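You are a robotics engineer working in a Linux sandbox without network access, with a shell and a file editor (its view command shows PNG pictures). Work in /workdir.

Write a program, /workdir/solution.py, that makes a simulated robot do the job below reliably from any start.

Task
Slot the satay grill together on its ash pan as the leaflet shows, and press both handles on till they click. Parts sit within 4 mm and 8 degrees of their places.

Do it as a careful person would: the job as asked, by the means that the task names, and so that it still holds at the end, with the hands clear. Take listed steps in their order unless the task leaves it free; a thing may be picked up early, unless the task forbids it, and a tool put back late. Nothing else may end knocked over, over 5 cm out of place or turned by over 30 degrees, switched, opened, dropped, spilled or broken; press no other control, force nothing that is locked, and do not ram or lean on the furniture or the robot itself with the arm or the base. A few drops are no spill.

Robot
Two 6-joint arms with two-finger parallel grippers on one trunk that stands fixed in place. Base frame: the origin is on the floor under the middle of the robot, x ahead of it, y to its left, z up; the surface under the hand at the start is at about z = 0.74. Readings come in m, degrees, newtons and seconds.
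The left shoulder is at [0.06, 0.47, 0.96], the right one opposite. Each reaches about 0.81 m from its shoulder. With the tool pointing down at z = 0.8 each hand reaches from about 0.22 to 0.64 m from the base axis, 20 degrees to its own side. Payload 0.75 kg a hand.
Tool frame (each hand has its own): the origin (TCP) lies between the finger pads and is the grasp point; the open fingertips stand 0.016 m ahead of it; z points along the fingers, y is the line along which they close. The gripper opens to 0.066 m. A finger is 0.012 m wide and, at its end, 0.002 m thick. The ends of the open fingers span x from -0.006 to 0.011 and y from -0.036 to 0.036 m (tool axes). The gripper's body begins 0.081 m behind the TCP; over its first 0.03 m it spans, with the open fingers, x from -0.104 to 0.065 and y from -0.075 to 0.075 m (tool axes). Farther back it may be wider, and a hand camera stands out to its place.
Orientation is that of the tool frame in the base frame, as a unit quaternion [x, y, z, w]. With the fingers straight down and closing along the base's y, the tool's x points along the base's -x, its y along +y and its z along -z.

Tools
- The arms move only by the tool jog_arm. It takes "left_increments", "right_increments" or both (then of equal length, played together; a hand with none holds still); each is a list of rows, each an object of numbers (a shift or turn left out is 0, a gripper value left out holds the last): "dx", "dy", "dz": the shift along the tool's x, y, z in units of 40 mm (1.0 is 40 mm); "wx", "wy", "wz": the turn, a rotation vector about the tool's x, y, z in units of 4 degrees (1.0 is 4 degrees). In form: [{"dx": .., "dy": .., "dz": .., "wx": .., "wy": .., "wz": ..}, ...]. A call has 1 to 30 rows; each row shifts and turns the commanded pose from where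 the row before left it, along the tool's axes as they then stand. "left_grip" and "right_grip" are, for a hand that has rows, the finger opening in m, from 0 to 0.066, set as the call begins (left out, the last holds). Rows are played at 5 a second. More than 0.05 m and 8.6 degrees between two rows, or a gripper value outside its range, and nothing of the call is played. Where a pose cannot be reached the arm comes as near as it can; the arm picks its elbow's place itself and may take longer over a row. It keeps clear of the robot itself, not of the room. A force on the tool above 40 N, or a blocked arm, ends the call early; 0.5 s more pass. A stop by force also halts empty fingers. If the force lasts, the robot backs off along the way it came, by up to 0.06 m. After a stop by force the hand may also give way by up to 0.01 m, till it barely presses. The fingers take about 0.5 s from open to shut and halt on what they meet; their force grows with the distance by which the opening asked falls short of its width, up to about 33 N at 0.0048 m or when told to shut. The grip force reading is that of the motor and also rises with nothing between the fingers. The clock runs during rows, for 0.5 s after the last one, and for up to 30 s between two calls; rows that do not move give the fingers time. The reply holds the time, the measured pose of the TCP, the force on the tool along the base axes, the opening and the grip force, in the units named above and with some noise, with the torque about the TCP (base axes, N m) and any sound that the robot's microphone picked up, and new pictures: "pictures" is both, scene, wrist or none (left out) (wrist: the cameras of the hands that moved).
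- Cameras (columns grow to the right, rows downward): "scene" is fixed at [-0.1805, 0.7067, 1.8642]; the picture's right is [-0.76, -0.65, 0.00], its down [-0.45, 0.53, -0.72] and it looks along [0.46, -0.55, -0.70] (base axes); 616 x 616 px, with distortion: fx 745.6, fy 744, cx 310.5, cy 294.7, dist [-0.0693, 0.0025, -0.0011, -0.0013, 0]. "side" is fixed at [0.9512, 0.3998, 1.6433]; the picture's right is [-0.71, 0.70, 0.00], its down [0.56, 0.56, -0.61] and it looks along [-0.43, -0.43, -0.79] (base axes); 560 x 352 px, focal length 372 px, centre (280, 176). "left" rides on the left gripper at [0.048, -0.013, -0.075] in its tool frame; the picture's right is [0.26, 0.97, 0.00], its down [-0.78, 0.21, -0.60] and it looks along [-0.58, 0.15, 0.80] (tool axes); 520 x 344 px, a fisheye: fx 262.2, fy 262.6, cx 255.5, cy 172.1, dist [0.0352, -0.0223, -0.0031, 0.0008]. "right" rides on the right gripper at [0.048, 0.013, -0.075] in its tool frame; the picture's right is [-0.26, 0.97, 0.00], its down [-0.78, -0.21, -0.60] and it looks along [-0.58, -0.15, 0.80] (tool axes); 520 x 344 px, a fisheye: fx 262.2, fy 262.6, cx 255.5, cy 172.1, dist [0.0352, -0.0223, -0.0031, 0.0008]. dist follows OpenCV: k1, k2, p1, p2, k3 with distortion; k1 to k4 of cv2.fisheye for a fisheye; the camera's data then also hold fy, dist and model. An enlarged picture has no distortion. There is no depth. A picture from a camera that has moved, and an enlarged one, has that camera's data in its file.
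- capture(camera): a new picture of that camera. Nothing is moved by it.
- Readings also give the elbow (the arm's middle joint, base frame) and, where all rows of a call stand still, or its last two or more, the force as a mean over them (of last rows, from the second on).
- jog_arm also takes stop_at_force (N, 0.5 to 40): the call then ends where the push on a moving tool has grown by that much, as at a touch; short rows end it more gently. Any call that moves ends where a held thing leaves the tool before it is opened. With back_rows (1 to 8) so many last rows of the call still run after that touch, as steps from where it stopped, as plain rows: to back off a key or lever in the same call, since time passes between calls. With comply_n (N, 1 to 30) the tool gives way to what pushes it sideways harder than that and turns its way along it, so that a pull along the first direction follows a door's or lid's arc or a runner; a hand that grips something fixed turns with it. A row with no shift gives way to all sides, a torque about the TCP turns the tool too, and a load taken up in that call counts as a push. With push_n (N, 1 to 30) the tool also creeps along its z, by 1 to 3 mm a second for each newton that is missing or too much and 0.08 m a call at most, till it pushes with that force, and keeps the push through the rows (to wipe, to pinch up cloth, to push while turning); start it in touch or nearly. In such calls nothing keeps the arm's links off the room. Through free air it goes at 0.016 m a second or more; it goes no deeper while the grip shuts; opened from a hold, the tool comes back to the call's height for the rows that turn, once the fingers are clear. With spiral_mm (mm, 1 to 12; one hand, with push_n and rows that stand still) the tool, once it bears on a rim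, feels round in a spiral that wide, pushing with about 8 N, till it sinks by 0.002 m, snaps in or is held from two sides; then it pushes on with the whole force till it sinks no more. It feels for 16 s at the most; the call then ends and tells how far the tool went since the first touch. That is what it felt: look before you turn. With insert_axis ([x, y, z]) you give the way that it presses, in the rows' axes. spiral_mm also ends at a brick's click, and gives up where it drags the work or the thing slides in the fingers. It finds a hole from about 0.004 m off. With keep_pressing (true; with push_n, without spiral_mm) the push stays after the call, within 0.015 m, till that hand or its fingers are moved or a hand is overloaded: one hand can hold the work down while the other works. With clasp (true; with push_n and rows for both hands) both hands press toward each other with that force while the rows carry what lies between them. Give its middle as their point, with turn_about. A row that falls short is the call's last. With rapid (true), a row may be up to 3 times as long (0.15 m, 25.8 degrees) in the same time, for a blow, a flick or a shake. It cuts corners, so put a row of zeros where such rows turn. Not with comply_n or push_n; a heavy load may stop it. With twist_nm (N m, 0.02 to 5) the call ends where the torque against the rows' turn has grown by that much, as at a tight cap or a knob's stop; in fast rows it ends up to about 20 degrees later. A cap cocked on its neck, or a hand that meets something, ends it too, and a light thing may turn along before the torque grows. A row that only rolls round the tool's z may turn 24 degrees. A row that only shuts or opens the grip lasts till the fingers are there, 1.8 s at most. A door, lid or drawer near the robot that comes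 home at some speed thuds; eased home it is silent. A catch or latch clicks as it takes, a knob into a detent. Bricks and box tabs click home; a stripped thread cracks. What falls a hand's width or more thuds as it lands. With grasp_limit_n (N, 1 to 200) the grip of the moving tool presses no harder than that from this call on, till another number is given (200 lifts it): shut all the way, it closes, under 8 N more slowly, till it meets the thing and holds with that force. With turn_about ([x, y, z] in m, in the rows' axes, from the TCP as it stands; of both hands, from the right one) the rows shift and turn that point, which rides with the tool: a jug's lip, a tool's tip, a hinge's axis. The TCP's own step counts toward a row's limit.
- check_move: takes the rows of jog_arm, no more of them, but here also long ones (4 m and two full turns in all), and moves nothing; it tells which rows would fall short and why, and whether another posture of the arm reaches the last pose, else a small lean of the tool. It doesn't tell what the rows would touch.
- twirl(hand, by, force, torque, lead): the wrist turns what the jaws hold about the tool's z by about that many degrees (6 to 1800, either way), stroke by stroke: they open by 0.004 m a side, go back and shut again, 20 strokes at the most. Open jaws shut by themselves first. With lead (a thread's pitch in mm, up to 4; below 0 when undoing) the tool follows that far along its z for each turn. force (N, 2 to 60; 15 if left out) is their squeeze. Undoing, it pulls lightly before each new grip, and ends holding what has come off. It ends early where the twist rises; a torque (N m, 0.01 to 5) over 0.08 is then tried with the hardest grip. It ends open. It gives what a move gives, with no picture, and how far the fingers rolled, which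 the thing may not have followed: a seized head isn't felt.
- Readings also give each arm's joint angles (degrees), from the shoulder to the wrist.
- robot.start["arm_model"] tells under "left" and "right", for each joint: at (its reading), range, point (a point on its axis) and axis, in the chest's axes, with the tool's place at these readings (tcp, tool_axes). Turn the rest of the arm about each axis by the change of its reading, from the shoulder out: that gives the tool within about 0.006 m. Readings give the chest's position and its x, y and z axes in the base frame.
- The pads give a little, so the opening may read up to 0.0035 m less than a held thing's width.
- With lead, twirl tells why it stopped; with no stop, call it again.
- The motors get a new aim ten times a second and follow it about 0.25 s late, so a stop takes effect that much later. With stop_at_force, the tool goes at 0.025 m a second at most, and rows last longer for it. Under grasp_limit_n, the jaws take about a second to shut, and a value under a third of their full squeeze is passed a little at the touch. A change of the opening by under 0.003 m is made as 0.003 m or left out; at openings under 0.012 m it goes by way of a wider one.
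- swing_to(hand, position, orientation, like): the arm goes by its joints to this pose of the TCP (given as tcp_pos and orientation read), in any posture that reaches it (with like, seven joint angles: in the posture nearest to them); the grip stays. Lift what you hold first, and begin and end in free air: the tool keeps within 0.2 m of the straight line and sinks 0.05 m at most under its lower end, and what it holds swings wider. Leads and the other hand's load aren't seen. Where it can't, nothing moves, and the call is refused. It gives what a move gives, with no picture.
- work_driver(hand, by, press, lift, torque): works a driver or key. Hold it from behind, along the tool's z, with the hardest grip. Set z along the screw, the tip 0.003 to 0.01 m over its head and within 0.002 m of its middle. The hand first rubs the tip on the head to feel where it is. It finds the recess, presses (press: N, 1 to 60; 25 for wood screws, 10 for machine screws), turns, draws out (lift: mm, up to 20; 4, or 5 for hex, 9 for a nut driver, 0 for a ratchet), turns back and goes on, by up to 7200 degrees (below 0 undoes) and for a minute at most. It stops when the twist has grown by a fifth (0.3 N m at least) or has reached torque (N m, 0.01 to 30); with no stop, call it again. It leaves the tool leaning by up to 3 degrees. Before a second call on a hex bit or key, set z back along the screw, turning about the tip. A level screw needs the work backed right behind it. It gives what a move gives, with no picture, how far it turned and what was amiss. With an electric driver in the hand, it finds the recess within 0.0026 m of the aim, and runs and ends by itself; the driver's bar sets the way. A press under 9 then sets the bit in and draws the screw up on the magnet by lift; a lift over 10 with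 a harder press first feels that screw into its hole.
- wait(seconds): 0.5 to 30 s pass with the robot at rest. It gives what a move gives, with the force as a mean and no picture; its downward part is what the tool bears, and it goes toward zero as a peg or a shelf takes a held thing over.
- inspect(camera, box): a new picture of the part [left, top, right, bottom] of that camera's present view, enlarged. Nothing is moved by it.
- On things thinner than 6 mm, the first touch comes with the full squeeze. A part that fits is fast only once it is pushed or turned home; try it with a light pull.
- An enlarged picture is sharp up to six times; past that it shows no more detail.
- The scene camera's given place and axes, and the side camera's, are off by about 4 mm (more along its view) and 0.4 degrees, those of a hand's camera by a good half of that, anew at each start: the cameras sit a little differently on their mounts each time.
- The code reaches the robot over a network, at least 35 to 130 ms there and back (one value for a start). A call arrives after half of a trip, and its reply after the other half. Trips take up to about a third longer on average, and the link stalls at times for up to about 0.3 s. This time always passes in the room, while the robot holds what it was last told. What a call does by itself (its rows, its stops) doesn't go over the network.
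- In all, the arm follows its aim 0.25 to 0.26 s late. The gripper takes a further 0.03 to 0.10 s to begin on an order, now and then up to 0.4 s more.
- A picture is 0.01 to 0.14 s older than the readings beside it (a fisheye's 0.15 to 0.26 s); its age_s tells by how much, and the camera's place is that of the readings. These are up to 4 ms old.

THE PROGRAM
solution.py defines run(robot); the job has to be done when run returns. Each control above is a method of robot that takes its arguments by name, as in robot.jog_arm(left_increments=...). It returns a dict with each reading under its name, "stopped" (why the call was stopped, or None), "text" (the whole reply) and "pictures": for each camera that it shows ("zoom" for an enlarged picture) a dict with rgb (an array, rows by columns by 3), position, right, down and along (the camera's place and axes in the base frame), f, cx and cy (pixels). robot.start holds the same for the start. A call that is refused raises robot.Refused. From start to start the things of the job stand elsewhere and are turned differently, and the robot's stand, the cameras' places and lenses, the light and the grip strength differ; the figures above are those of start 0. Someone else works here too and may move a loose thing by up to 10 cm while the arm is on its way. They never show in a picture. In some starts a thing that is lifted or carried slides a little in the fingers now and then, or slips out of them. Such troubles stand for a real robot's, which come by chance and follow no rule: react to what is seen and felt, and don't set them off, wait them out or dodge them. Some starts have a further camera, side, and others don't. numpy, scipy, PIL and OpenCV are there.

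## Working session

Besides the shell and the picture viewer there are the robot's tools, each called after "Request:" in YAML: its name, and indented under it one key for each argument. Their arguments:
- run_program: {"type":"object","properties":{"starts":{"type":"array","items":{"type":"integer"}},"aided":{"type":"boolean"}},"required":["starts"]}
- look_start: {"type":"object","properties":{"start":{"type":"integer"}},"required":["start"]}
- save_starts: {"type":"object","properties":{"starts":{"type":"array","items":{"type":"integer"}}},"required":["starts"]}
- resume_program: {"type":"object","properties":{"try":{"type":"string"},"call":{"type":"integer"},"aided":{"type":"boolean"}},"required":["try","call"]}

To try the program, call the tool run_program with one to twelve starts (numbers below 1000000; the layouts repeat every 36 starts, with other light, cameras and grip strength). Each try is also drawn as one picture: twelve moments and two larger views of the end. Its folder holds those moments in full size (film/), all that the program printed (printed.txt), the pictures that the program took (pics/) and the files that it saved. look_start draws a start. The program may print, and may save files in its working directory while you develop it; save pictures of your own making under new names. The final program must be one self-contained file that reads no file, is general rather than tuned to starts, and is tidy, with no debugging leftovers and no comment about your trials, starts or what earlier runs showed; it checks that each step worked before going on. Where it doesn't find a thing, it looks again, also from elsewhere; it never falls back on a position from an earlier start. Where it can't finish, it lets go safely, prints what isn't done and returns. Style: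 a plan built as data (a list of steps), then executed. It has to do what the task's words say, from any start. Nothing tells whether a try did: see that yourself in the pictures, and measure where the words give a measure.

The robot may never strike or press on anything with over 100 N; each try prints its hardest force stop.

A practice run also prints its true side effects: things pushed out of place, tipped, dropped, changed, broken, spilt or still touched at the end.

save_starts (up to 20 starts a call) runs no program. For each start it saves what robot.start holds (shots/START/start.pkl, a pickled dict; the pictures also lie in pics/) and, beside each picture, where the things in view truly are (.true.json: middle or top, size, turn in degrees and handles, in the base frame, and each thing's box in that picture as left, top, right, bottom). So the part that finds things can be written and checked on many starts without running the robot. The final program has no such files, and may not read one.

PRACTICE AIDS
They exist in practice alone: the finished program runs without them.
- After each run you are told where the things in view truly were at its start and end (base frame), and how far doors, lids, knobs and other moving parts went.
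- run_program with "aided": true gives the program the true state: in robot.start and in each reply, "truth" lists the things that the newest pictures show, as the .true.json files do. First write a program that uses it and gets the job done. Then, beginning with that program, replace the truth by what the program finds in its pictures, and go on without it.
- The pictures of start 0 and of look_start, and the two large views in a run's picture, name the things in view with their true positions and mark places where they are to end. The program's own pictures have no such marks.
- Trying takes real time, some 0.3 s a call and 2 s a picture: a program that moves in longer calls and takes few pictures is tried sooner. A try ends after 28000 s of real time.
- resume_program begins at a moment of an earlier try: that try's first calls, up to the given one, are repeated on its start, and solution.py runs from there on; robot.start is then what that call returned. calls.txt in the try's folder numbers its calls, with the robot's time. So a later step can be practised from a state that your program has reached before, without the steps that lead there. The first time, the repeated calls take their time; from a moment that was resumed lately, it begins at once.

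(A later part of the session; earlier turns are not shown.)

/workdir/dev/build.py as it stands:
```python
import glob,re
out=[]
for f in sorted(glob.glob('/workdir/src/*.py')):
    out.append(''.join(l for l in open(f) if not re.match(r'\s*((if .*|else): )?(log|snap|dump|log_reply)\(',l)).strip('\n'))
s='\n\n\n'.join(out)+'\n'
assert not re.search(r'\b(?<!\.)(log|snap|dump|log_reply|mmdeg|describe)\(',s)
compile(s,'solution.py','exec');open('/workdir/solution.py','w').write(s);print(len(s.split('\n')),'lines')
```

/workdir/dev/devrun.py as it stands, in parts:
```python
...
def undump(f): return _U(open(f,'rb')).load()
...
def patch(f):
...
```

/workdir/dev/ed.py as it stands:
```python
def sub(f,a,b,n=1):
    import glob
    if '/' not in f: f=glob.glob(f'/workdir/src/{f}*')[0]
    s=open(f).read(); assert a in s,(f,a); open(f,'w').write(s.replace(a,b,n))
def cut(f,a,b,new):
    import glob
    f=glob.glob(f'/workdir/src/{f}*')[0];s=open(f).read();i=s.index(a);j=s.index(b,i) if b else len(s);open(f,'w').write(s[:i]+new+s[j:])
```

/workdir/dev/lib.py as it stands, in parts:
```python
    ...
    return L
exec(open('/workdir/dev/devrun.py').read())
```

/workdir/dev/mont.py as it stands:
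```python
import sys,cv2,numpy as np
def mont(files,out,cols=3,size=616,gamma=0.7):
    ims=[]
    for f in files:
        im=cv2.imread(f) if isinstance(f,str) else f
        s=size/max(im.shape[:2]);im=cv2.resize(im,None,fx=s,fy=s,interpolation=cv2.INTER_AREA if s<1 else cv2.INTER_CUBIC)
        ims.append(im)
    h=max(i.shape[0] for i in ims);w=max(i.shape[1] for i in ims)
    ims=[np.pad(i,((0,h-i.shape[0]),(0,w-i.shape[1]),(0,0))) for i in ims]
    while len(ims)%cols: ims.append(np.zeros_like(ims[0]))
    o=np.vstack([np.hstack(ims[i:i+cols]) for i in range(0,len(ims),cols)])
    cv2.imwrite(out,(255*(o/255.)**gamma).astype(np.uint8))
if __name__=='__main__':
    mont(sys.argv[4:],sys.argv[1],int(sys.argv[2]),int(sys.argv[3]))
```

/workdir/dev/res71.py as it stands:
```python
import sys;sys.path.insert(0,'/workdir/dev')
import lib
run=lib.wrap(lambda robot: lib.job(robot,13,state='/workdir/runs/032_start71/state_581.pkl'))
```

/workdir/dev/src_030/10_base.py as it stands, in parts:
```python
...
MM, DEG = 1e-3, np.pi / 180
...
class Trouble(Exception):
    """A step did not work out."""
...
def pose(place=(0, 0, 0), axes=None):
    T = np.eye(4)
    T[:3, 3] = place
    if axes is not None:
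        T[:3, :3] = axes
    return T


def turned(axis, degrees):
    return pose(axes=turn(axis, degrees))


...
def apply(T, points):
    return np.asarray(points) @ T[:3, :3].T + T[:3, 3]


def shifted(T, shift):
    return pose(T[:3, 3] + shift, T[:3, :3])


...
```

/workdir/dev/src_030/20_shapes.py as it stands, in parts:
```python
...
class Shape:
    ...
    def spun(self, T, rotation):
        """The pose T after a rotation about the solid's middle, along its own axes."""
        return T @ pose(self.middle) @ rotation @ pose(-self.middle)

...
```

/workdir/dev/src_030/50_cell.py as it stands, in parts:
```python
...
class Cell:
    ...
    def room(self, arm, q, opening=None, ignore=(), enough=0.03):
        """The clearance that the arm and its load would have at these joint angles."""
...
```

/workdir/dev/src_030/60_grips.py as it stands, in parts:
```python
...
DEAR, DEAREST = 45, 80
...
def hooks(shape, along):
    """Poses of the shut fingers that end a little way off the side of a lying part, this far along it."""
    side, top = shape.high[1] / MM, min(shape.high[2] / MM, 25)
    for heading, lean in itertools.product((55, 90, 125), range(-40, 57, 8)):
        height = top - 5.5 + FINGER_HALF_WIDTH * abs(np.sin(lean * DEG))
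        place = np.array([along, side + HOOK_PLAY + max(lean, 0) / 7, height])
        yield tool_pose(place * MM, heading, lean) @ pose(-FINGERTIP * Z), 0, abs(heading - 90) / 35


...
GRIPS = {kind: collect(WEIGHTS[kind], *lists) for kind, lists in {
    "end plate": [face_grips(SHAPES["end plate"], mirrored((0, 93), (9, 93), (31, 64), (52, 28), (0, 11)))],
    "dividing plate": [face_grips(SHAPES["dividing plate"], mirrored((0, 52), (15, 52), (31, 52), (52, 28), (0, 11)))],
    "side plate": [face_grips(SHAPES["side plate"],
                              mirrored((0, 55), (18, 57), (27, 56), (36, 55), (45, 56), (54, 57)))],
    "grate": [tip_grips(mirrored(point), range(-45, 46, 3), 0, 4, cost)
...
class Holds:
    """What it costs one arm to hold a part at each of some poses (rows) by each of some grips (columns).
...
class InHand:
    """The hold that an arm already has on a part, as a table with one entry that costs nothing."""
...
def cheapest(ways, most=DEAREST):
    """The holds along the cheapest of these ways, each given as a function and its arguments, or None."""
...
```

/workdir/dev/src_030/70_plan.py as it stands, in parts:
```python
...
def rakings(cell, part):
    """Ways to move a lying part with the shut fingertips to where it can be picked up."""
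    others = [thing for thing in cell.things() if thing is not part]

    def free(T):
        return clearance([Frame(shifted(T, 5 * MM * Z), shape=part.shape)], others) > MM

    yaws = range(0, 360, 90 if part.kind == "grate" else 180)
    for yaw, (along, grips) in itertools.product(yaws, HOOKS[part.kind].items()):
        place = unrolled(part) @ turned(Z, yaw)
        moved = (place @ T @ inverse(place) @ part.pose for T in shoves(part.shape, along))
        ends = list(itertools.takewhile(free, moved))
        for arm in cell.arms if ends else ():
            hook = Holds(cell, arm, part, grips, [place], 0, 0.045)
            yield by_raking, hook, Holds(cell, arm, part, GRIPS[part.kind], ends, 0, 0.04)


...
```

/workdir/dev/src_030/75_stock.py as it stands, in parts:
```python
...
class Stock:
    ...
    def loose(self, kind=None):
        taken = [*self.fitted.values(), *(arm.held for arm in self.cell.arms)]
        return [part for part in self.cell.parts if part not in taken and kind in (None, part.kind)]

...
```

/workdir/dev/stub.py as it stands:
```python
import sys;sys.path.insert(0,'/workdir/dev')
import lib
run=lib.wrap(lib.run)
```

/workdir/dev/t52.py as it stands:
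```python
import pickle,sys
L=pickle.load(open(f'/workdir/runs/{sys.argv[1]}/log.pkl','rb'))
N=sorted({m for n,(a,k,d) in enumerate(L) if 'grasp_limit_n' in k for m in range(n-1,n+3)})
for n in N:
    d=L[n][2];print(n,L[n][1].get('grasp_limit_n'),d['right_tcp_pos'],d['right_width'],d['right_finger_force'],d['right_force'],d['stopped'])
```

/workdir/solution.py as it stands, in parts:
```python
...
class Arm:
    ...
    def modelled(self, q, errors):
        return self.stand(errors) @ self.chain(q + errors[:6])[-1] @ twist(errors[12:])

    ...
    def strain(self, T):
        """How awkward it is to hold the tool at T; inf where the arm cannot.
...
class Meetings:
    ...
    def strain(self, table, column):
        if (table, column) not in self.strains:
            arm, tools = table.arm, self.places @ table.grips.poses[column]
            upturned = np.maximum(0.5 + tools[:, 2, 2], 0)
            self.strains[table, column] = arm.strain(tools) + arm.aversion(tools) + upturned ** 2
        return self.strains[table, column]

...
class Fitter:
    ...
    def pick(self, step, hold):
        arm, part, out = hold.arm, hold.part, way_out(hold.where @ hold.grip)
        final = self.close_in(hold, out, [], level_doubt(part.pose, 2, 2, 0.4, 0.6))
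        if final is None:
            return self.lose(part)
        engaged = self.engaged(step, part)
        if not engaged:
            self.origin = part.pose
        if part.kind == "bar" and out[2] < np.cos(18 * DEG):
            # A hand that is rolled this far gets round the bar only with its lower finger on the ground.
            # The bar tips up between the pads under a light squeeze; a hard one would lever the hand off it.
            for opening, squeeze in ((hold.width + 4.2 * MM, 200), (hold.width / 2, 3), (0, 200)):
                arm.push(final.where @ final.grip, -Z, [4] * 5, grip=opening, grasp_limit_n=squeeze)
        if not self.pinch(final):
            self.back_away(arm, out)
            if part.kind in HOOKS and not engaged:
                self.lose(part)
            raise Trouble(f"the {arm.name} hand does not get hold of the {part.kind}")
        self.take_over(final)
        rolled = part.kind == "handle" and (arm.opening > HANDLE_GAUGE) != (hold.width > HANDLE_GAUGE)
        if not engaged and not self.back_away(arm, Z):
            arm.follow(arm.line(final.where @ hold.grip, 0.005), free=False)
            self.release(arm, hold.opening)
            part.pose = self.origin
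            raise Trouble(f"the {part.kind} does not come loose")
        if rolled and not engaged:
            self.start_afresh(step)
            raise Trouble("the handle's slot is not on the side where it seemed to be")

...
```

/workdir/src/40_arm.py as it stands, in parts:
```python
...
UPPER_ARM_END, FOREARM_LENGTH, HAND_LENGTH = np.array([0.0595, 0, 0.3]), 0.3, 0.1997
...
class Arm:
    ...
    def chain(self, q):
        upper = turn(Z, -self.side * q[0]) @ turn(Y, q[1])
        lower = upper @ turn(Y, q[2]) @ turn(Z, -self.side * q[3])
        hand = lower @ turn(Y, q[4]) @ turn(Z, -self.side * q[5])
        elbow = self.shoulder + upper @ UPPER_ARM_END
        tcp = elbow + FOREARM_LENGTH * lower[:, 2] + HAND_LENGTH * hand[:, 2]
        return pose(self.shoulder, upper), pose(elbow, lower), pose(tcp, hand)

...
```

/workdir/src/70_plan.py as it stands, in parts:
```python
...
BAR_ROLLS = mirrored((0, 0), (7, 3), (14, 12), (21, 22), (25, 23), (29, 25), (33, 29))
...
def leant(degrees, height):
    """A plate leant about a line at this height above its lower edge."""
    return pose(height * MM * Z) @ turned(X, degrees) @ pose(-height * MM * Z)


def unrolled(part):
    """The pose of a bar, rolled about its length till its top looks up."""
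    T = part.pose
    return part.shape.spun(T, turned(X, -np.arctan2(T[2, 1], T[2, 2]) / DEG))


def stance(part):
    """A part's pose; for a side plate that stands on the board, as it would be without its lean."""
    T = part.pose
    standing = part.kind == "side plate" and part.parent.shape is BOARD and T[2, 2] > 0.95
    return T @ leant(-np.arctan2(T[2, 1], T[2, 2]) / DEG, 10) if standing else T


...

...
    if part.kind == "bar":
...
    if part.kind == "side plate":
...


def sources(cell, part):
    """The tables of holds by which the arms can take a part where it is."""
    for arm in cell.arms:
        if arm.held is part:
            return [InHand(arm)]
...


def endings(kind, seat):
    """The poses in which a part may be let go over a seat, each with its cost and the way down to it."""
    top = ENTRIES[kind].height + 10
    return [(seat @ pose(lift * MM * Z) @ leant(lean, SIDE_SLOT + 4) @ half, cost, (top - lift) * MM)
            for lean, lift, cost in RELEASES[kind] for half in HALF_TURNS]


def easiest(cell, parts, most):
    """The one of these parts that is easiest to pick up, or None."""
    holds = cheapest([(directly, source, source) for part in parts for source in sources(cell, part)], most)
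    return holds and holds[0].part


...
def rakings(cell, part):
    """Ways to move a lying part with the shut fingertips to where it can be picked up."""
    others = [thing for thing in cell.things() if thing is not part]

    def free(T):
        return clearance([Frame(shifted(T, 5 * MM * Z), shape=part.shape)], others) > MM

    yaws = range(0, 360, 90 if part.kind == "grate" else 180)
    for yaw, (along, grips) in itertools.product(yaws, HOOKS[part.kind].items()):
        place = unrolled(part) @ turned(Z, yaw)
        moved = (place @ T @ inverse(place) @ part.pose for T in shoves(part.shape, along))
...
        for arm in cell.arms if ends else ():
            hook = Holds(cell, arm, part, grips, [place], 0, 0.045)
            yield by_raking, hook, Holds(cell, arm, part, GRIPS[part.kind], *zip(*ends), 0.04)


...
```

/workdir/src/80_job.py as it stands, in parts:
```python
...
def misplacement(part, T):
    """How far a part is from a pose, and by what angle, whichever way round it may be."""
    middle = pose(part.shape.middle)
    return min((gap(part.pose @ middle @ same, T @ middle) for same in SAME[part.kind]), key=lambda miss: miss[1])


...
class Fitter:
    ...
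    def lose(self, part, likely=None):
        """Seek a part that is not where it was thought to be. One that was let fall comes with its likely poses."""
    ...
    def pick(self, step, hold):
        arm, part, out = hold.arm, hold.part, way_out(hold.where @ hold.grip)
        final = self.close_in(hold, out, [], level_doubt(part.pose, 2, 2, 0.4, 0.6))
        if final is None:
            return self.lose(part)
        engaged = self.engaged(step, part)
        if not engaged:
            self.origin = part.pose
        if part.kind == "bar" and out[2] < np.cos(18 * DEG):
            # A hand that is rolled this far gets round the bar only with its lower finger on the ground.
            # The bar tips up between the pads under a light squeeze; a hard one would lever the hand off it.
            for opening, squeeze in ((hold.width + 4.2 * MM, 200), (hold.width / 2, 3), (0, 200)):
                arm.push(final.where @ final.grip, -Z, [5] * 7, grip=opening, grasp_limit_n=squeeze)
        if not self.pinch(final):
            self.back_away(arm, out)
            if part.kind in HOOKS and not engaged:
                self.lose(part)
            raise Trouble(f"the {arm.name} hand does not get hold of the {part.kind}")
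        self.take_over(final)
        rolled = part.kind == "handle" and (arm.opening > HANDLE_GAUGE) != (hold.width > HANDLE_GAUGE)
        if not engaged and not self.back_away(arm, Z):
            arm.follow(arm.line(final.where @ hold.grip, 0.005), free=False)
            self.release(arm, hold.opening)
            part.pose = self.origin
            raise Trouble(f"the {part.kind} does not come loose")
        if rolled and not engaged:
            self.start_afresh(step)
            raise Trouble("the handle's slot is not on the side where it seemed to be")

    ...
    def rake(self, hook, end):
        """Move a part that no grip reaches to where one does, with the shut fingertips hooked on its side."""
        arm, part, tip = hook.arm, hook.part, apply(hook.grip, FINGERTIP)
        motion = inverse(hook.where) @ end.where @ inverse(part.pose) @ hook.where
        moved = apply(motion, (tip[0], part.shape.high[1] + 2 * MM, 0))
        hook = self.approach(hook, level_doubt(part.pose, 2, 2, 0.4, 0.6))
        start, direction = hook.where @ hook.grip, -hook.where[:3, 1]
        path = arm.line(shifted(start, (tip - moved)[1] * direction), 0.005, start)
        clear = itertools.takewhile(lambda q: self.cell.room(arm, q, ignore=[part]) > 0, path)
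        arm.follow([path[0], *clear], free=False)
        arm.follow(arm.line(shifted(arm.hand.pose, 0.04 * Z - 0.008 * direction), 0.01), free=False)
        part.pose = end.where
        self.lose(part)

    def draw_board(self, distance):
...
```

```bash
cd /workdir && python3 dev/build.py; for r in 041_start35 042_start107; do echo $r; grep -av '^$' runs/$r/printed.txt | cut -c1-100 | grep -a "grasp\|TROUBLE\|PLACED\|REPLY\|see bar" | head -30;  python3 dev/t52.py $r; done
```

```text
2460 lines
041_start35
[589 27s]   see bar 33 0.86 [11.83  5.76  0.41  0.2  -0.1  -3.86] [(2, 0.42), (9, 0.32), (8, 0.65)] 
[613 60s]   see bar 38 0.85 [ 0.41  0.13  0.26 -0.44  0.07  0.08] [(12, 0.69), (10, 0.27), (8, 0.56)
[620 73s] grasp right bar 7.199999999999999 [ 1.3   0.67 -0.1   0.09  0.23 -0.26]
[630 90s]   see bar 49 0.75 [ 0.44 -0.71 -3.34 -1.65 -0.43  0.31] [(12, 0.27), (12, 0.43), (10, 0.56
[640 104s]   see bar 43 0.84 [ 0.46 -0.52 -0.26  1.06 -0.19 -0.44] [(5, 0.73), (13, 0.29), (10, 0.72
[640 104s] PLACED outer right bar 0.7 mm 1.2 deg [ -0.43 -71.52  84.74]
[649 114s] grasp right handle 21.1 [-0.78  0.87 -0.82 -0.08 -0.26  0.01]
[678 172s] PLACED right handle 1.9 mm 1.2 deg [ -0.67 -98.7   95.11]
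[689 187s] REPLY ['heard: snap'] [10.7, 10.6, 27.4]
[695 195s] PLACED right handle 0.8 mm 1.0 deg [ -0.48 -99.37  93.77]
616 None [0.7286, -0.4094, 0.7596] 0.0173 0.1 [7.0, 0.3, 3.6] None
617 200 [0.7279, -0.4092, 0.7579] 0.012 0.1 [-20.4, 0.2, 6.2] None
618 3 [0.7281, -0.4093, 0.7579] 0.0094 4.9 [-23.0, 0.2, 8.0] None
619 200 [0.7294, -0.4094, 0.7584] 0.0082 26.7 [15.4, -1.0, 7.2] None
620 None [0.7291, -0.4092, 0.7604] 0.0072 24.3 [-8.0, 0.1, -0.5] None
621 None [0.7305, -0.4083, 0.786] 0.007 24.1 [16.0, 1.0, -7.4] None
042_start107
[554 31s]   see bar 42 0.8 [12.78  6.44  0.36 -0.56 -0.04 -4.47] [(8, 0.39), (19, 0.19), (10, 0.49)]
[578 66s]   see bar 49 0.78 [ 0.29  0.24  0.12 -0.7  -0.02  0.1 ] [(12, 0.59), (19, 0.14), (9, 0.58)
[586 80s] grasp right bar 7.199999999999999 [ 0.33 -1.93 -2.13  0.27  0.25  0.29]
[596 101s]   see bar 51 0.78 [ 0.21  0.03 -1.23  0.6   0.01  0.2 ] [(12, 0.38), (10, 0.49), (12, 0.1
[606 116s]   see bar 58 0.81 [ 0.28  0.05 -0.22  0.9   0.09 -0.22] [(7, 0.53), (12, 0.29), (14, 0.22
[606 117s] PLACED outer right bar 0.4 mm 0.9 deg [ -0.28 -72.06  84.77]
[615 129s] grasp right handle 21.2 [ 0.75 -0.3  -0.05  0.05  0.18  0.1 ]
[642 175s] PLACED right handle 1.3 mm 0.4 deg [  -0.34 -100.27   95.17]
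[652 189s] REPLY ['heard: snap'] [12.1, 10.4, 22.4]
[658 196s] PLACED right handle 0.6 mm 0.3 deg [  -0.45 -100.28   93.85]
582 None [0.7296, -0.4064, 0.7625] 0.0171 0.1 [-19.0, 0.3, 2.8] None
583 200 [0.7294, -0.4065, 0.7601] 0.0122 0.4 [-19.1, -1.0, 9.2] None
584 3 [0.7295, -0.4065, 0.7591] 0.0072 19.4 [-9.9, -0.6, 8.4] None
585 200 [0.7297, -0.4065, 0.7591] 0.0072 19.3 [-9.0, -0.4, 8.8] None
586 None [0.7296, -0.4066, 0.7596] 0.0072 19.1 [-13.3, -1.7, -0.9] None
587 None [0.7312, -0.4066, 0.7863] 0.0072 19.4 [-5.1, -0.6, -7.8] None
```

```bash
cd /workdir; python3 - <<'EOF'
import sys;sys.path.insert(0,'/workdir/dev')
from ed import *
cut('70','def sources(cell, part):','def endings(','''def tipped(part, T):
    """How a part that rests at T may tip as the pads take it: poses, each with its cost."""
    if part.kind == "bar":
        return [(shifted(part.shape.spun(T, turned(X, roll)), 0.16 * abs(roll) * MM * Z), cost)
                for roll, cost in BAR_ROLLS]
    if part.kind == "side plate":
        return [(T @ leant(lean, 10), abs(lean / 2.5) ** 3) for lean in np.arange(-3, 4, 1.5)]
    return [(T, 0)]


def sources(cell, part):
    """The tables of holds by which the arms can take a part where it is."""
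    for arm in cell.arms:
        if arm.held is part:
            return [InHand(arm)]
    places = tipped(part, unrolled(part) if part.kind == "bar" else stance(part))
    return [Holds(cell, arm, part, GRIPS[part.kind], *zip(*places), 0.04) for arm in cell.arms]


''')
sub('70','ends = list(itertools.takewhile(free, moved))','ends = [end for T in itertools.takewhile(free, moved) for end in tipped(part, T)]')
sub('70','GRIPS[part.kind], ends, 0, 0.04)','GRIPS[part.kind], *zip(*ends), 0.04)')
sub('80','[4] * 5, grip=opening','[5] * 7, grip=opening')
EOF
cat > dev/t53.py <<'EOF'
import sys;sys.path.insert(0,'/workdir/dev')
from lib import *
for s in sys.argv[2:]:
    f=undump(s);patch(f);cell=f.cell;loose=f.stock.loose(sys.argv[1]);print(s,[p.pose[:3,3] for p in loose])
    for most in (DEAR,DEAREST):
        t=time.time();part=easiest(cell,loose,most);print(most,'easiest',bool(part),round(time.time()-t,1))
        t=time.time();h=cheapest([way for p in loose for way in rakings(cell,p)],most);print(' rake',h and (h[1].where[:3,3]/MM),round(time.time()-t,1))
EOF
ls runs/039_start71/*.pkl; python3 dev/t53.py bar runs/039_start71/state_641.pkl runs/034_start35/state_670.pkl; grep -a -B1 "by_raking" runs/02[5-9]*/printed.txt | cut -c1-210
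```

```text
runs/039_start71/log.pkl
runs/039_start71/state_581.pkl
runs/039_start71/state_605.pkl
runs/039_start71/state_617.pkl
runs/039_start71/state_641.pkl
runs/039_start71/state_657.pkl
runs/039_start71/state_673.pkl
runs/039_start71/state_641.pkl [array([ 0.77, -0.39,  0.74])]
45 easiest False 0.0
 rake None 0.4
80 easiest False 0.0
[0 1s] way by_raking 48.9 r#0 c3.5 lean40 at(42,19) w0/28 s562 n2 | r#56 c22.7 lean50 at(-60,17) w8/22 s576 n3
 rake [ 788.06 -398.19  742.33] 0.4
runs/034_start35/state_670.pkl [array([ 0.76, -0.39,  0.74])]
45 easiest False 0.0
 rake None 0.3
80 easiest False 0.0
[0 2s] way by_raking 59.4 r#0 c3.1 lean40 at(-42,19) w0/28 s556 n1 | r#54 c28.1 lean40 at(57,19) w8/17 s567 n10
 rake [ 778.57 -377.93  744.35] 0.6
runs/025_start75/printed.txt-[528 1285s] STEP outer right bar t 834.5
runs/025_start75/printed.txt:[528 1285s] way by_raking 6.4 r#0 c3.5 lean48 at(42,18) w0/28 s554 n1 | r#4 c1.5 lean24 at(-55,19) w8/36 s563 n2
--
runs/026_start50/printed.txt-[597 1655s] STEP left handle t 903.7
runs/026_start50/printed.txt:[597 1655s] way by_raking 1.4 r#0 c0.4 lean24 at(-0,36) w0/28 s545 n2 | r#6 c0.5 lean20 at(-5,24) w22/50 s559 n9
--
runs/027_start111/printed.txt-[529 1078s] STEP outer right bar t 826.5
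runs/027_start111/printed.txt:[529 1078s] way by_raking 6.3 r#0 c3.5 lean48 at(42,18) w0/28 s553 n1 | r#4 c1.4 lean24 at(-55,19) w8/36 s563 n2
--
runs/029_start147/printed.txt-[663 1647s] STEP outer right bar t 1030.9
runs/029_start147/printed.txt:[663 1647s] way by_raking 6.3 r#0 c3.4 lean48 at(42,18) w0/28 s553 n1 | r#4 c1.4 lean24 at(55,19) w8/36 s563 n3
```

```bash
cd /workdir && tail -2 runs/039_start71/calls.txt; sed 's/032_start71.state_581/039_start71\/state_641/; s/robot,13/robot,12/' dev/res71.py > solution.py; cat solution.py
```

```text
672 1053.0 s inspect
673 1053.1 s inspect
import sys;sys.path.insert(0,'/workdir/dev')
import lib
run=lib.wrap(lambda robot: lib.job(robot,12,state='/workdir/runs/039_start71/state_641.pkl'))
```

Request:
resume_program:
  try: "039_start71"
  call: 641

```text
start 71: the program ran to its end; ended at 2185 s after 571 calls; force stops 7, the hardest at 40 N; side effects: none; picture: runs/043_start71/film.png
truly, at the start (base frame, m): end plate middle [0.49, 0.18, 0.802], turned -90.0 degrees; end plate middle [0.49, 0.32, 0.802], turned -90.0 degrees; dividing plate middle [0.49, 0.25, 0.781], turned -90.0 degrees; side plate middle [0.672, 0.265, 0.784], turned -90.0 degrees; side plate middle [0.612, 0.265, 0.784], turned -90.0 degrees; charcoal grate middle [0.632, -0.231, 0.773], turned 0.0 degrees; charcoal grate middle [0.65, -0.446, 0.773], turned 92.0 degrees; grill bar middle [0.468, -0.185, 0.754], turned 85.0 degrees; grill bar middle [0.738, -0.388, 0.744], turned -101.0 degrees; grill bar middle [0.494, -0.269, 0.754], turned -90.0 degrees; grill bar middle [0.406, -0.281, 0.754], turned -6.0 degrees; grill bar middle [0.494, -0.345, 0.754], turned -90.0 degrees; wooden handle middle [0.492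, -0.412, 0.762], turned 12.0 degrees; wooden handle middle [0.429, -0.429, 0.762], turned -134.0 degrees; grill kitting board middle [0.56, -0.025, 0.753], turned -90.0 degrees; ash pan middle [0.575, -0.025, 0.76], turned -90.0 degrees
truly, at the end (base frame, m): end plate middle [0.529, 0.074, 0.808], turned -86.0 degrees; end plate middle [0.546, -0.126, 0.808], turned -86.0 degrees; dividing plate middle [0.537, -0.026, 0.787], turned 94.0 degrees; side plate middle [0.49, -0.03, 0.806], turned -85.0 degrees; side plate middle [0.584, -0.023, 0.806], turned -85.0 degrees; charcoal grate middle [0.541, -0.075, 0.779], turned -86.0 degrees; charcoal grate middle [0.533, 0.023, 0.779], turned 94.0 degrees; grill bar middle [0.535, 0.01, 0.839], turned 95.0 degrees; grill bar middle [0.74, -0.388, 0.744], turned 115.0 degrees; grill bar middle [0.537, -0.027, 0.839], turned 95.0 degrees; grill bar middle [0.541, -0.062, 0.839], turned 95.0 degrees; grill bar middle [0.533, 0.045, 0.839], turned -86.0 degrees; wooden handle middle [0.486, -0.419, 0.762], turned 17.0 degrees; wooden handle middle [0.425, -0.441, 0.762], turned -129.0 degrees
```

```bash
cd /workdir && python3 dev/build.py; for r in 043_start71; do echo $r; grep -av '^$' runs/$r/printed.txt | cut -c1-130 | grep -a "way\|hunt\|grasp\|TROUBLE\|PLACED\|REPLY\|see bar" | head -30;  python3 dev/t52.py $r; done
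```

```text
2464 lines
043_start71
[641 60s] way by_raking 48.9 r#0 c3.5 lean40 at(42,19) w0/28 s562 n2 | r#56 c22.7 lean50 at(-60,17) w8/22 s576 n3
[646 67s]   see bar 39 0.82 [ 1.19 25.37  0.24  1.77  0.36  3.03] [(6, 0.64), (16, 0.18), (13, 0.18)] trim [ 0.25 -0.04  0.32]
[663 87s]   hunt bar 0.77 [180] 105 0.86 [ 742.93 -389.93  743.99]
[663 87s] TROUBLE the bar is not seen where it was
[663 87s] way by_raking 41.5 r#0 c2.1 lean32 at(42,20) w0/28 s557 n1 | r#56 c19.7 lean42 at(-39,18) w8/17 s574 n12
[668 94s]   see bar 38 0.77 [-0.77  0.21  0.12  0.55 -0.01  0.1 ] [(13, 0.32), (16, 0.14), (13, 0.16)] trim [0.66 0.3  0.2 ]
[674 110s] REPLY ['stopped in row 30 (right hand): the force on the tool passed its limit at 40 N (the readings are from after the
[694 138s]   hunt bar 0.78 [179] 104 0.87 [ 742.85 -389.94  743.99]
[694 138s] way by_raking 41.3 r#0 c2.1 lean32 at(42,20) w0/28 s557 n1 | r#60 c19.6 lean42 at(39,18) w8/17 s574 n12
[699 147s]   see bar 37 0.78 [ 0.81 -0.07  0.09 -0.59  0.    0.14] [(14, 0.2), (0, 0.0), (0, 0.0)] trim [-0.09  0.08 -0.15]
[705 162s] REPLY ['stopped in row 29 (right hand): the force on the tool passed its limit at 40 N (the readings are from after the
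[725 190s]   hunt bar 0.77 [178] 104 0.86 [ 742.91 -389.99  743.98]
[725 191s] way by_raking 41.5 r#0 c2.1 lean32 at(42,20) w0/28 s557 n1 | r#60 c19.7 lean42 at(39,18) w8/17 s574 n12
[730 199s]   see bar 37 0.78 [ 0.72 -0.18  0.1  -0.56  0.06  0.07] [(13, 0.19), (3, 0.0), (0, 0.0)] trim [0.21 0.1  0.02]
[736 216s] REPLY ['stopped in row 30 (right hand): the force on the tool passed its limit at 40 N (the readings are from after the
[756 244s]   hunt bar 0.78 [178] 104 0.86 [ 742.9  -389.96  743.98]
[756 244s] way by_raking 41.4 r#0 c2.1 lean32 at(42,20) w0/28 s557 n1 | r#60 c19.6 lean42 at(39,18) w8/17 s574 n12
[761 253s]   see bar 38 0.78 [ 0.85 -0.1   0.08 -0.51  0.02  0.11] [(13, 0.19), (3, 0.0), (0, 0.0)] trim [ 0.01  0.28 -0.31]
[768 271s] REPLY ['stopped in row 25 (right hand): the force on the tool passed its limit at 40 N (the readings are from after the
[788 299s]   hunt bar 0.79 [178] 104 0.86 [ 742.92 -390.01  743.98]
[788 299s] way by_raking 41.4 r#0 c2.1 lean32 at(42,20) w0/28 s557 n1 | r#56 c19.6 lean42 at(-39,18) w8/17 s574 n12
[793 308s]   see bar 37 0.77 [-0.46  0.29  0.26  0.6  -0.17  0.29] [(13, 0.3), (16, 0.14), (13, 0.17)] trim [ 0.28  0.28 -0.28]
[798 318s] REPLY ['right hand out of reach, approached as far as the arm can: row 19 (row 19: the arm is stretched; short by 0.005
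[800 323s] REPLY ['right hand out of reach, approached as far as the arm can: row 15 (row 15: the arm is stretched; short by 0.011
[800 323s] TROUBLE the right arm is held up
[823 361s]   hunt bar 0.72 [158] 97 0.86 [ 742.81 -389.97  744.  ]
[823 361s] way by_raking 41.2 r#0 c2.1 lean32 at(42,20) w0/28 s557 n1 | r#60 c19.5 lean42 at(39,18) w8/17 s574 n12
[828 371s]   see bar 37 0.78 [ 0.58 -0.07  0.1  -0.55  0.19  0.32] [(13, 0.19), (1, 0.0), (0, 0.0)] trim [ 0.11  0.31 -0.35]
[835 387s] REPLY ['right hand out of reach, approached as far as the arm can: row 26 (row 26: the arm is stretched; short by 0.024
[855 424s]   hunt bar 0.77 [178] 104 0.86 [ 742.91 -389.96  743.98]
```

```bash
cd /workdir; python3 - <<'EOF'
import sys;sys.path.insert(0,'/workdir/dev')
from ed import *
sub('60','range(-40, 57, 8)','range(-16, 57, 8)')
sub('80','''        clear = itertools.takewhile(lambda q: self.cell.room(arm, q, ignore=[part]) > 0, path)
''','''        clear = itertools.takewhile(lambda q: q[2] > STRETCHED_ELBOW and self.cell.room(arm, q, ignore=[part]) > 0, path)
''')
sub('80','''        part.pose = end.where
        self.lose(part)
''','''        before, part.pose = part.pose, end.where
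        self.lose(part)
        if any(misplacement(other, before)[0] < 3 * MM for other in self.stock.loose(part.kind)):
            raise Trouble(f"the {part.kind} has not come along with the fingertips")
''')
sys.argv=['x']
from lib import *
f=undump('runs/039_start71/state_641.pkl');a=f.cell.arms[1]
for e in (25,30,35,38,40,45): print(e,np.linalg.norm(apply(a.chain(np.array([0,50,e,0,40,0.]))[-1],-HAND_LENGTH*Z)-a.shoulder))
EOF
python3 dev/t53.py bar runs/039_start71/state_641.pkl runs/034_start35/state_670.pkl runs/043_start71/state_663.pkl runs/029_start147/state_663.pkl; python3 dev/t53.py handle runs/026_start50/state_597.pkl; sed -n 1,105p src/75_stock.py
```

```text
25 0.6014674751062936
30 0.5977247047606439
35 0.5928442432458553
38 0.5893736508517631
40 0.5868353835848904
45 0.5797095675439023
runs/039_start71/state_641.pkl [array([ 0.77, -0.39,  0.74])]
45 easiest False 0.0
 rake None 0.4
80 easiest False 0.0
[0 2s] way by_raking 62.1 r#0 c9.2 lean48 at(42,18) w0/28 s565 n1 | r#28 c26.5 lean34 at(-35,19) w8/17 s563 n43
 rake [ 755.97 -389.69  744.37] 1.1
runs/034_start35/state_670.pkl [array([ 0.76, -0.39,  0.74])]
45 easiest False 0.0
 rake None 0.3
80 easiest False 0.0
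[0 3s] way by_raking 61.3 r#0 c7.7 lean48 at(42,18) w0/28 s571 n1 | r#41 c26.8 lean34 at(-21,19) w8/17 s567 n65
 rake [ 744.1  -387.84  744.35] 1.0
runs/043_start71/state_663.pkl [array([ 0.74, -0.39,  0.74])]
45 easiest False 0.0
 rake None 0.2
80 easiest True 0.1
[0 5s] way by_raking 59.7 r#0 c3.5 lean40 at(42,19) w0/28 s562 n1 | r#1 c28.1 lean33 at(9,19) w8/17 s563 n88
 rake [ 737.98 -389.99  745.13] 1.5
runs/029_start147/state_663.pkl [array([ 0.7 , -0.18,  0.75])]
45 easiest False 0.0
[0 5s] way by_raking 6.3 r#0 c3.4 lean48 at(42,18) w0/28 s553 n1 | r#58 c1.4 lean24 at(55,19) w8/36 s563 n3
 rake [ 682.54 -178.67  749.97] 0.4
80 easiest True 0.1
[0 6s] way by_raking 6.3 r#0 c3.4 lean48 at(42,18) w0/28 s553 n1 | r#58 c1.4 lean24 at(55,19) w8/36 s563 n3
 rake [ 682.54 -178.67  749.97] 0.4
runs/026_start50/state_597.pkl [array([ 0.66, -0.42,  0.75])]
45 easiest False 0.0
[0 0s] way by_raking 1.4 r#0 c0.4 lean24 at(-0,36) w0/28 s545 n2 | r#6 c0.5 lean20 at(-5,24) w22/50 s559 n9
 rake [ 585.27 -418.08  751.9 ] 0.1
80 easiest False 0.0
[0 0s] way by_raking 1.4 r#0 c0.4 lean24 at(-0,36) w0/28 s545 n2 | r#6 c0.5 lean20 at(-5,24) w22/50 s559 n9
 rake [ 585.27 -418.08  751.9 ] 0.1
# -------------------------------------------------------------------------- the stock

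# Middles of the patches of the table that are searched for parts: where they are laid out, all of it
# strip by strip, and around a point.
RIGHT_HALF = [(-0.1, -0.21), (0.08, -0.21), (0.08, -0.38), (-0.1, -0.38)]
STRIPS = [list(itertools.product((-0.13, 0.13), ys)) for ys in ((-0.1, 0.1), (-0.48, -0.3), (0.3, 0.42))]
AROUND = np.array([(-0.05, -0.04), (0.05, 0), (-0.03, 0.05)])
PATCH = np.array([(x, y, 0.01) for x in np.linspace(-0.1, 0.1, 5) for y in np.linspace(-0.1, 0.1, 5)])


class Stock:
    """Keeps track of the parts that lie about."""

    def __init__(self, cell, fitted):
        self.cell, self.fitted = cell, fitted

    def loose(self, kind=None):
        taken = [*self.fitted.values(), *(arm.held for arm in self.cell.arms)]
        return [part for part in self.cell.parts if part not in taken and kind in (None, part.kind)]

    def missing(self):
        return KIT - Counter(part.kind for part in self.cell.parts)

    def peer(self, points, direction=Z, urge=4):
        """A lasting view of some points by the nearer free hand, from about this direction."""
        cell = self.cell
        arm = min(cell.arms, key=lambda arm: (arm.held is not None, np.linalg.norm(arm.shoulder - points.mean(0))))
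        cell.aim_camera(arm, points, lambda d: urge * (1 - d @ direction))
        arm.rest()
        view = cell.picture(arm.name)
        cell.measure([view], [arm], {})
        return view.frozen(cell.limbs(), HAND_DOUBT)

    def overview(self, centres):
        """Lasting views of the surroundings of some points by the fixed cameras, with the hands out of the way."""
        cell = self.cell
        cell.withdraw()
        return [cell.close_up(name, centre, 0.16).frozen(cell.limbs(), FIXED_DOUBT)
                for centre in centres for name in cell.fixed_cameras]

    def retrieve(self, part, likely):
        """Find a large part that has fallen by its edges alone, given some likely poses. Tells whether it could."""
        cell, back = self.cell, inverse(part.parent.pose)
        places = list(falls(part, [thing for thing in cell.things() if thing is not part], 250))
        part.pose = places[0]
        box = apply(part.pose, part.shape.box)
        views = [self.peer(box, unit(Z + 0.5 * s * Y)) for s in SIGNS] + self.overview([box.mean(0)])
        starts = [(10, back @ T, spread(2, 3)) for T in likely]
        starts += [(0, back @ T, carried(spread(8, 10), pose(-part.shape.middle))) for T in places]
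        refit(views, cell.things(), part, starts, guesses=40, rounds=5)
        log('retrieve', round(part.seen), round(part.match, 2), mmdeg(untwist(part.pose)))
        snap('retrieve', views, cell.things())
        return part.match > (0.5 if any(gap(T, part.pose)[0] < 0.01 for T in likely) else 0.63)

    def search(self, patches, height):
        """Look these patches over up to a height, forget the parts that are gone, and find those that are missing."""
        cell = self.cell
        centres = apply(cell.board.pose, np.c_[patches, np.zeros(len(patches))])
        views = [self.peer(centre + PATCH) for centre in centres] + self.overview(centres)
        for part in self.loose():
            before, part.doubt = part.local, level_doubt(part.pose, 1.5, 1)
            fit(views, cell.things(), [part], [part])
            if part.seen > 10 and part.match < 0.35:
                log('forget', part.kind, part.pose[:3, 3] / MM, part.seen, part.match)
                cell.parts.remove(part)
            part.local = before
        low = np.maximum(centres.min(0) - (0.15, 0.15, 0.012), cell.table.pose[:3, 3] + TABLE.low - 0.02)
        for kind in ("grate", "side plate", "end plate", "dividing plate", "handle", "bar"):
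            if self.missing()[kind]:
                self.gather(Hunt(kind, views, cell.things(), low, centres.max(0) + (0.19, 0.19, height)))
        snap('stock', views[:4], cell.things())

    def gather(self, hunt):
        """Take the parts that a search turns up into the stock."""
        for _ in range(self.missing()[hunt.kind] + 6):
            part = self.missing()[hunt.kind] and hunt.next(self.peer)
            if part:
                part.attach(self.cell.board)
                self.cell.parts.append(part)
                if part.kind == "handle":
                    self.find_slot(part, hunt.views)

    def find_slot(self, handle, views):
        """Roll a handle's model till its slot is where the real one is; look at its sides if need be."""
        cell, odds = self.cell, []
        for T in sorted((handle.shape.spun(handle.pose, roll) for roll in ROLLS), key=lambda T: T[2, 2]):
            shades, fitting = slot_shades(views, cell.things(), T), abs(T[:3, 2] @ handle.pose[:3, 2]) > 0.7
            if T[2, 2] < 0.7 and (np.median(shades) > 0.1 if shades else fitting):
                direction = unit(np.copysign(1, T[2, 1]) * T[:3, 1] - T[:3, 2])
                view = self.peer(apply(T, np.outer((-15, 0, 15), X * MM)), direction, 8)
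                shades = slot_shades([view], cell.things(), T) or shades
            log('slot', round(T[2, 2], 2), fitting, np.array(shades))
            slotted = np.sign(np.median(shades) - (0.12 if fitting else 0.3)) if shades else 0
            odds.append((2 * slotted + fitting + 0.5 * T[2, 2], T))
            if odds[-1][0] > 2:
                break
        handle.pose = best(odds)

    def complete(self, near=None):
        """Find the parts that are not known: round a point if one is given, and farther afield while any lack."""
        usual, pan = (RIGHT_HALF, 0.05), (AROUND + np.multiply(NEST, MM), 0.125)
        first = usual if near is None else (AROUND + apply(inverse(self.cell.board.pose), near)[:2], 0.125)
        for patches, height in [first, usual, pan] + [(strip, 0.05) for strip in STRIPS]:
            if self.missing():
                self.search(patches, height)
```

```bash
cd /workdir && python3 - <<'EOF'
import sys;sys.path.insert(0,'/workdir/dev')
from ed import *
sub('80','''        clear = itertools.takewhile(lambda q: q[2] > STRETCHED_ELBOW and self.cell.room(arm, q, ignore=[part]) > 0, path)
''','''        reached = itertools.takewhile(lambda q: arm.strain(arm.modelled(q, arm.errors)) < np.inf, path)
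        clear = itertools.takewhile(lambda q: self.cell.room(arm, q, ignore=[part]) > 0, reached)
''')
EOF
python3 dev/build.py && python3 dev/chk.py && cp solution.py dev/solution_044.py && cp -r src dev/src_044 && cp dev/stub.py solution.py
```

```text
2467 lines
unused {'_', '__init__'}
undefined set()
attrs never read set()
confirm unused {'column', 'row'} undefined set()
long 0 120
```

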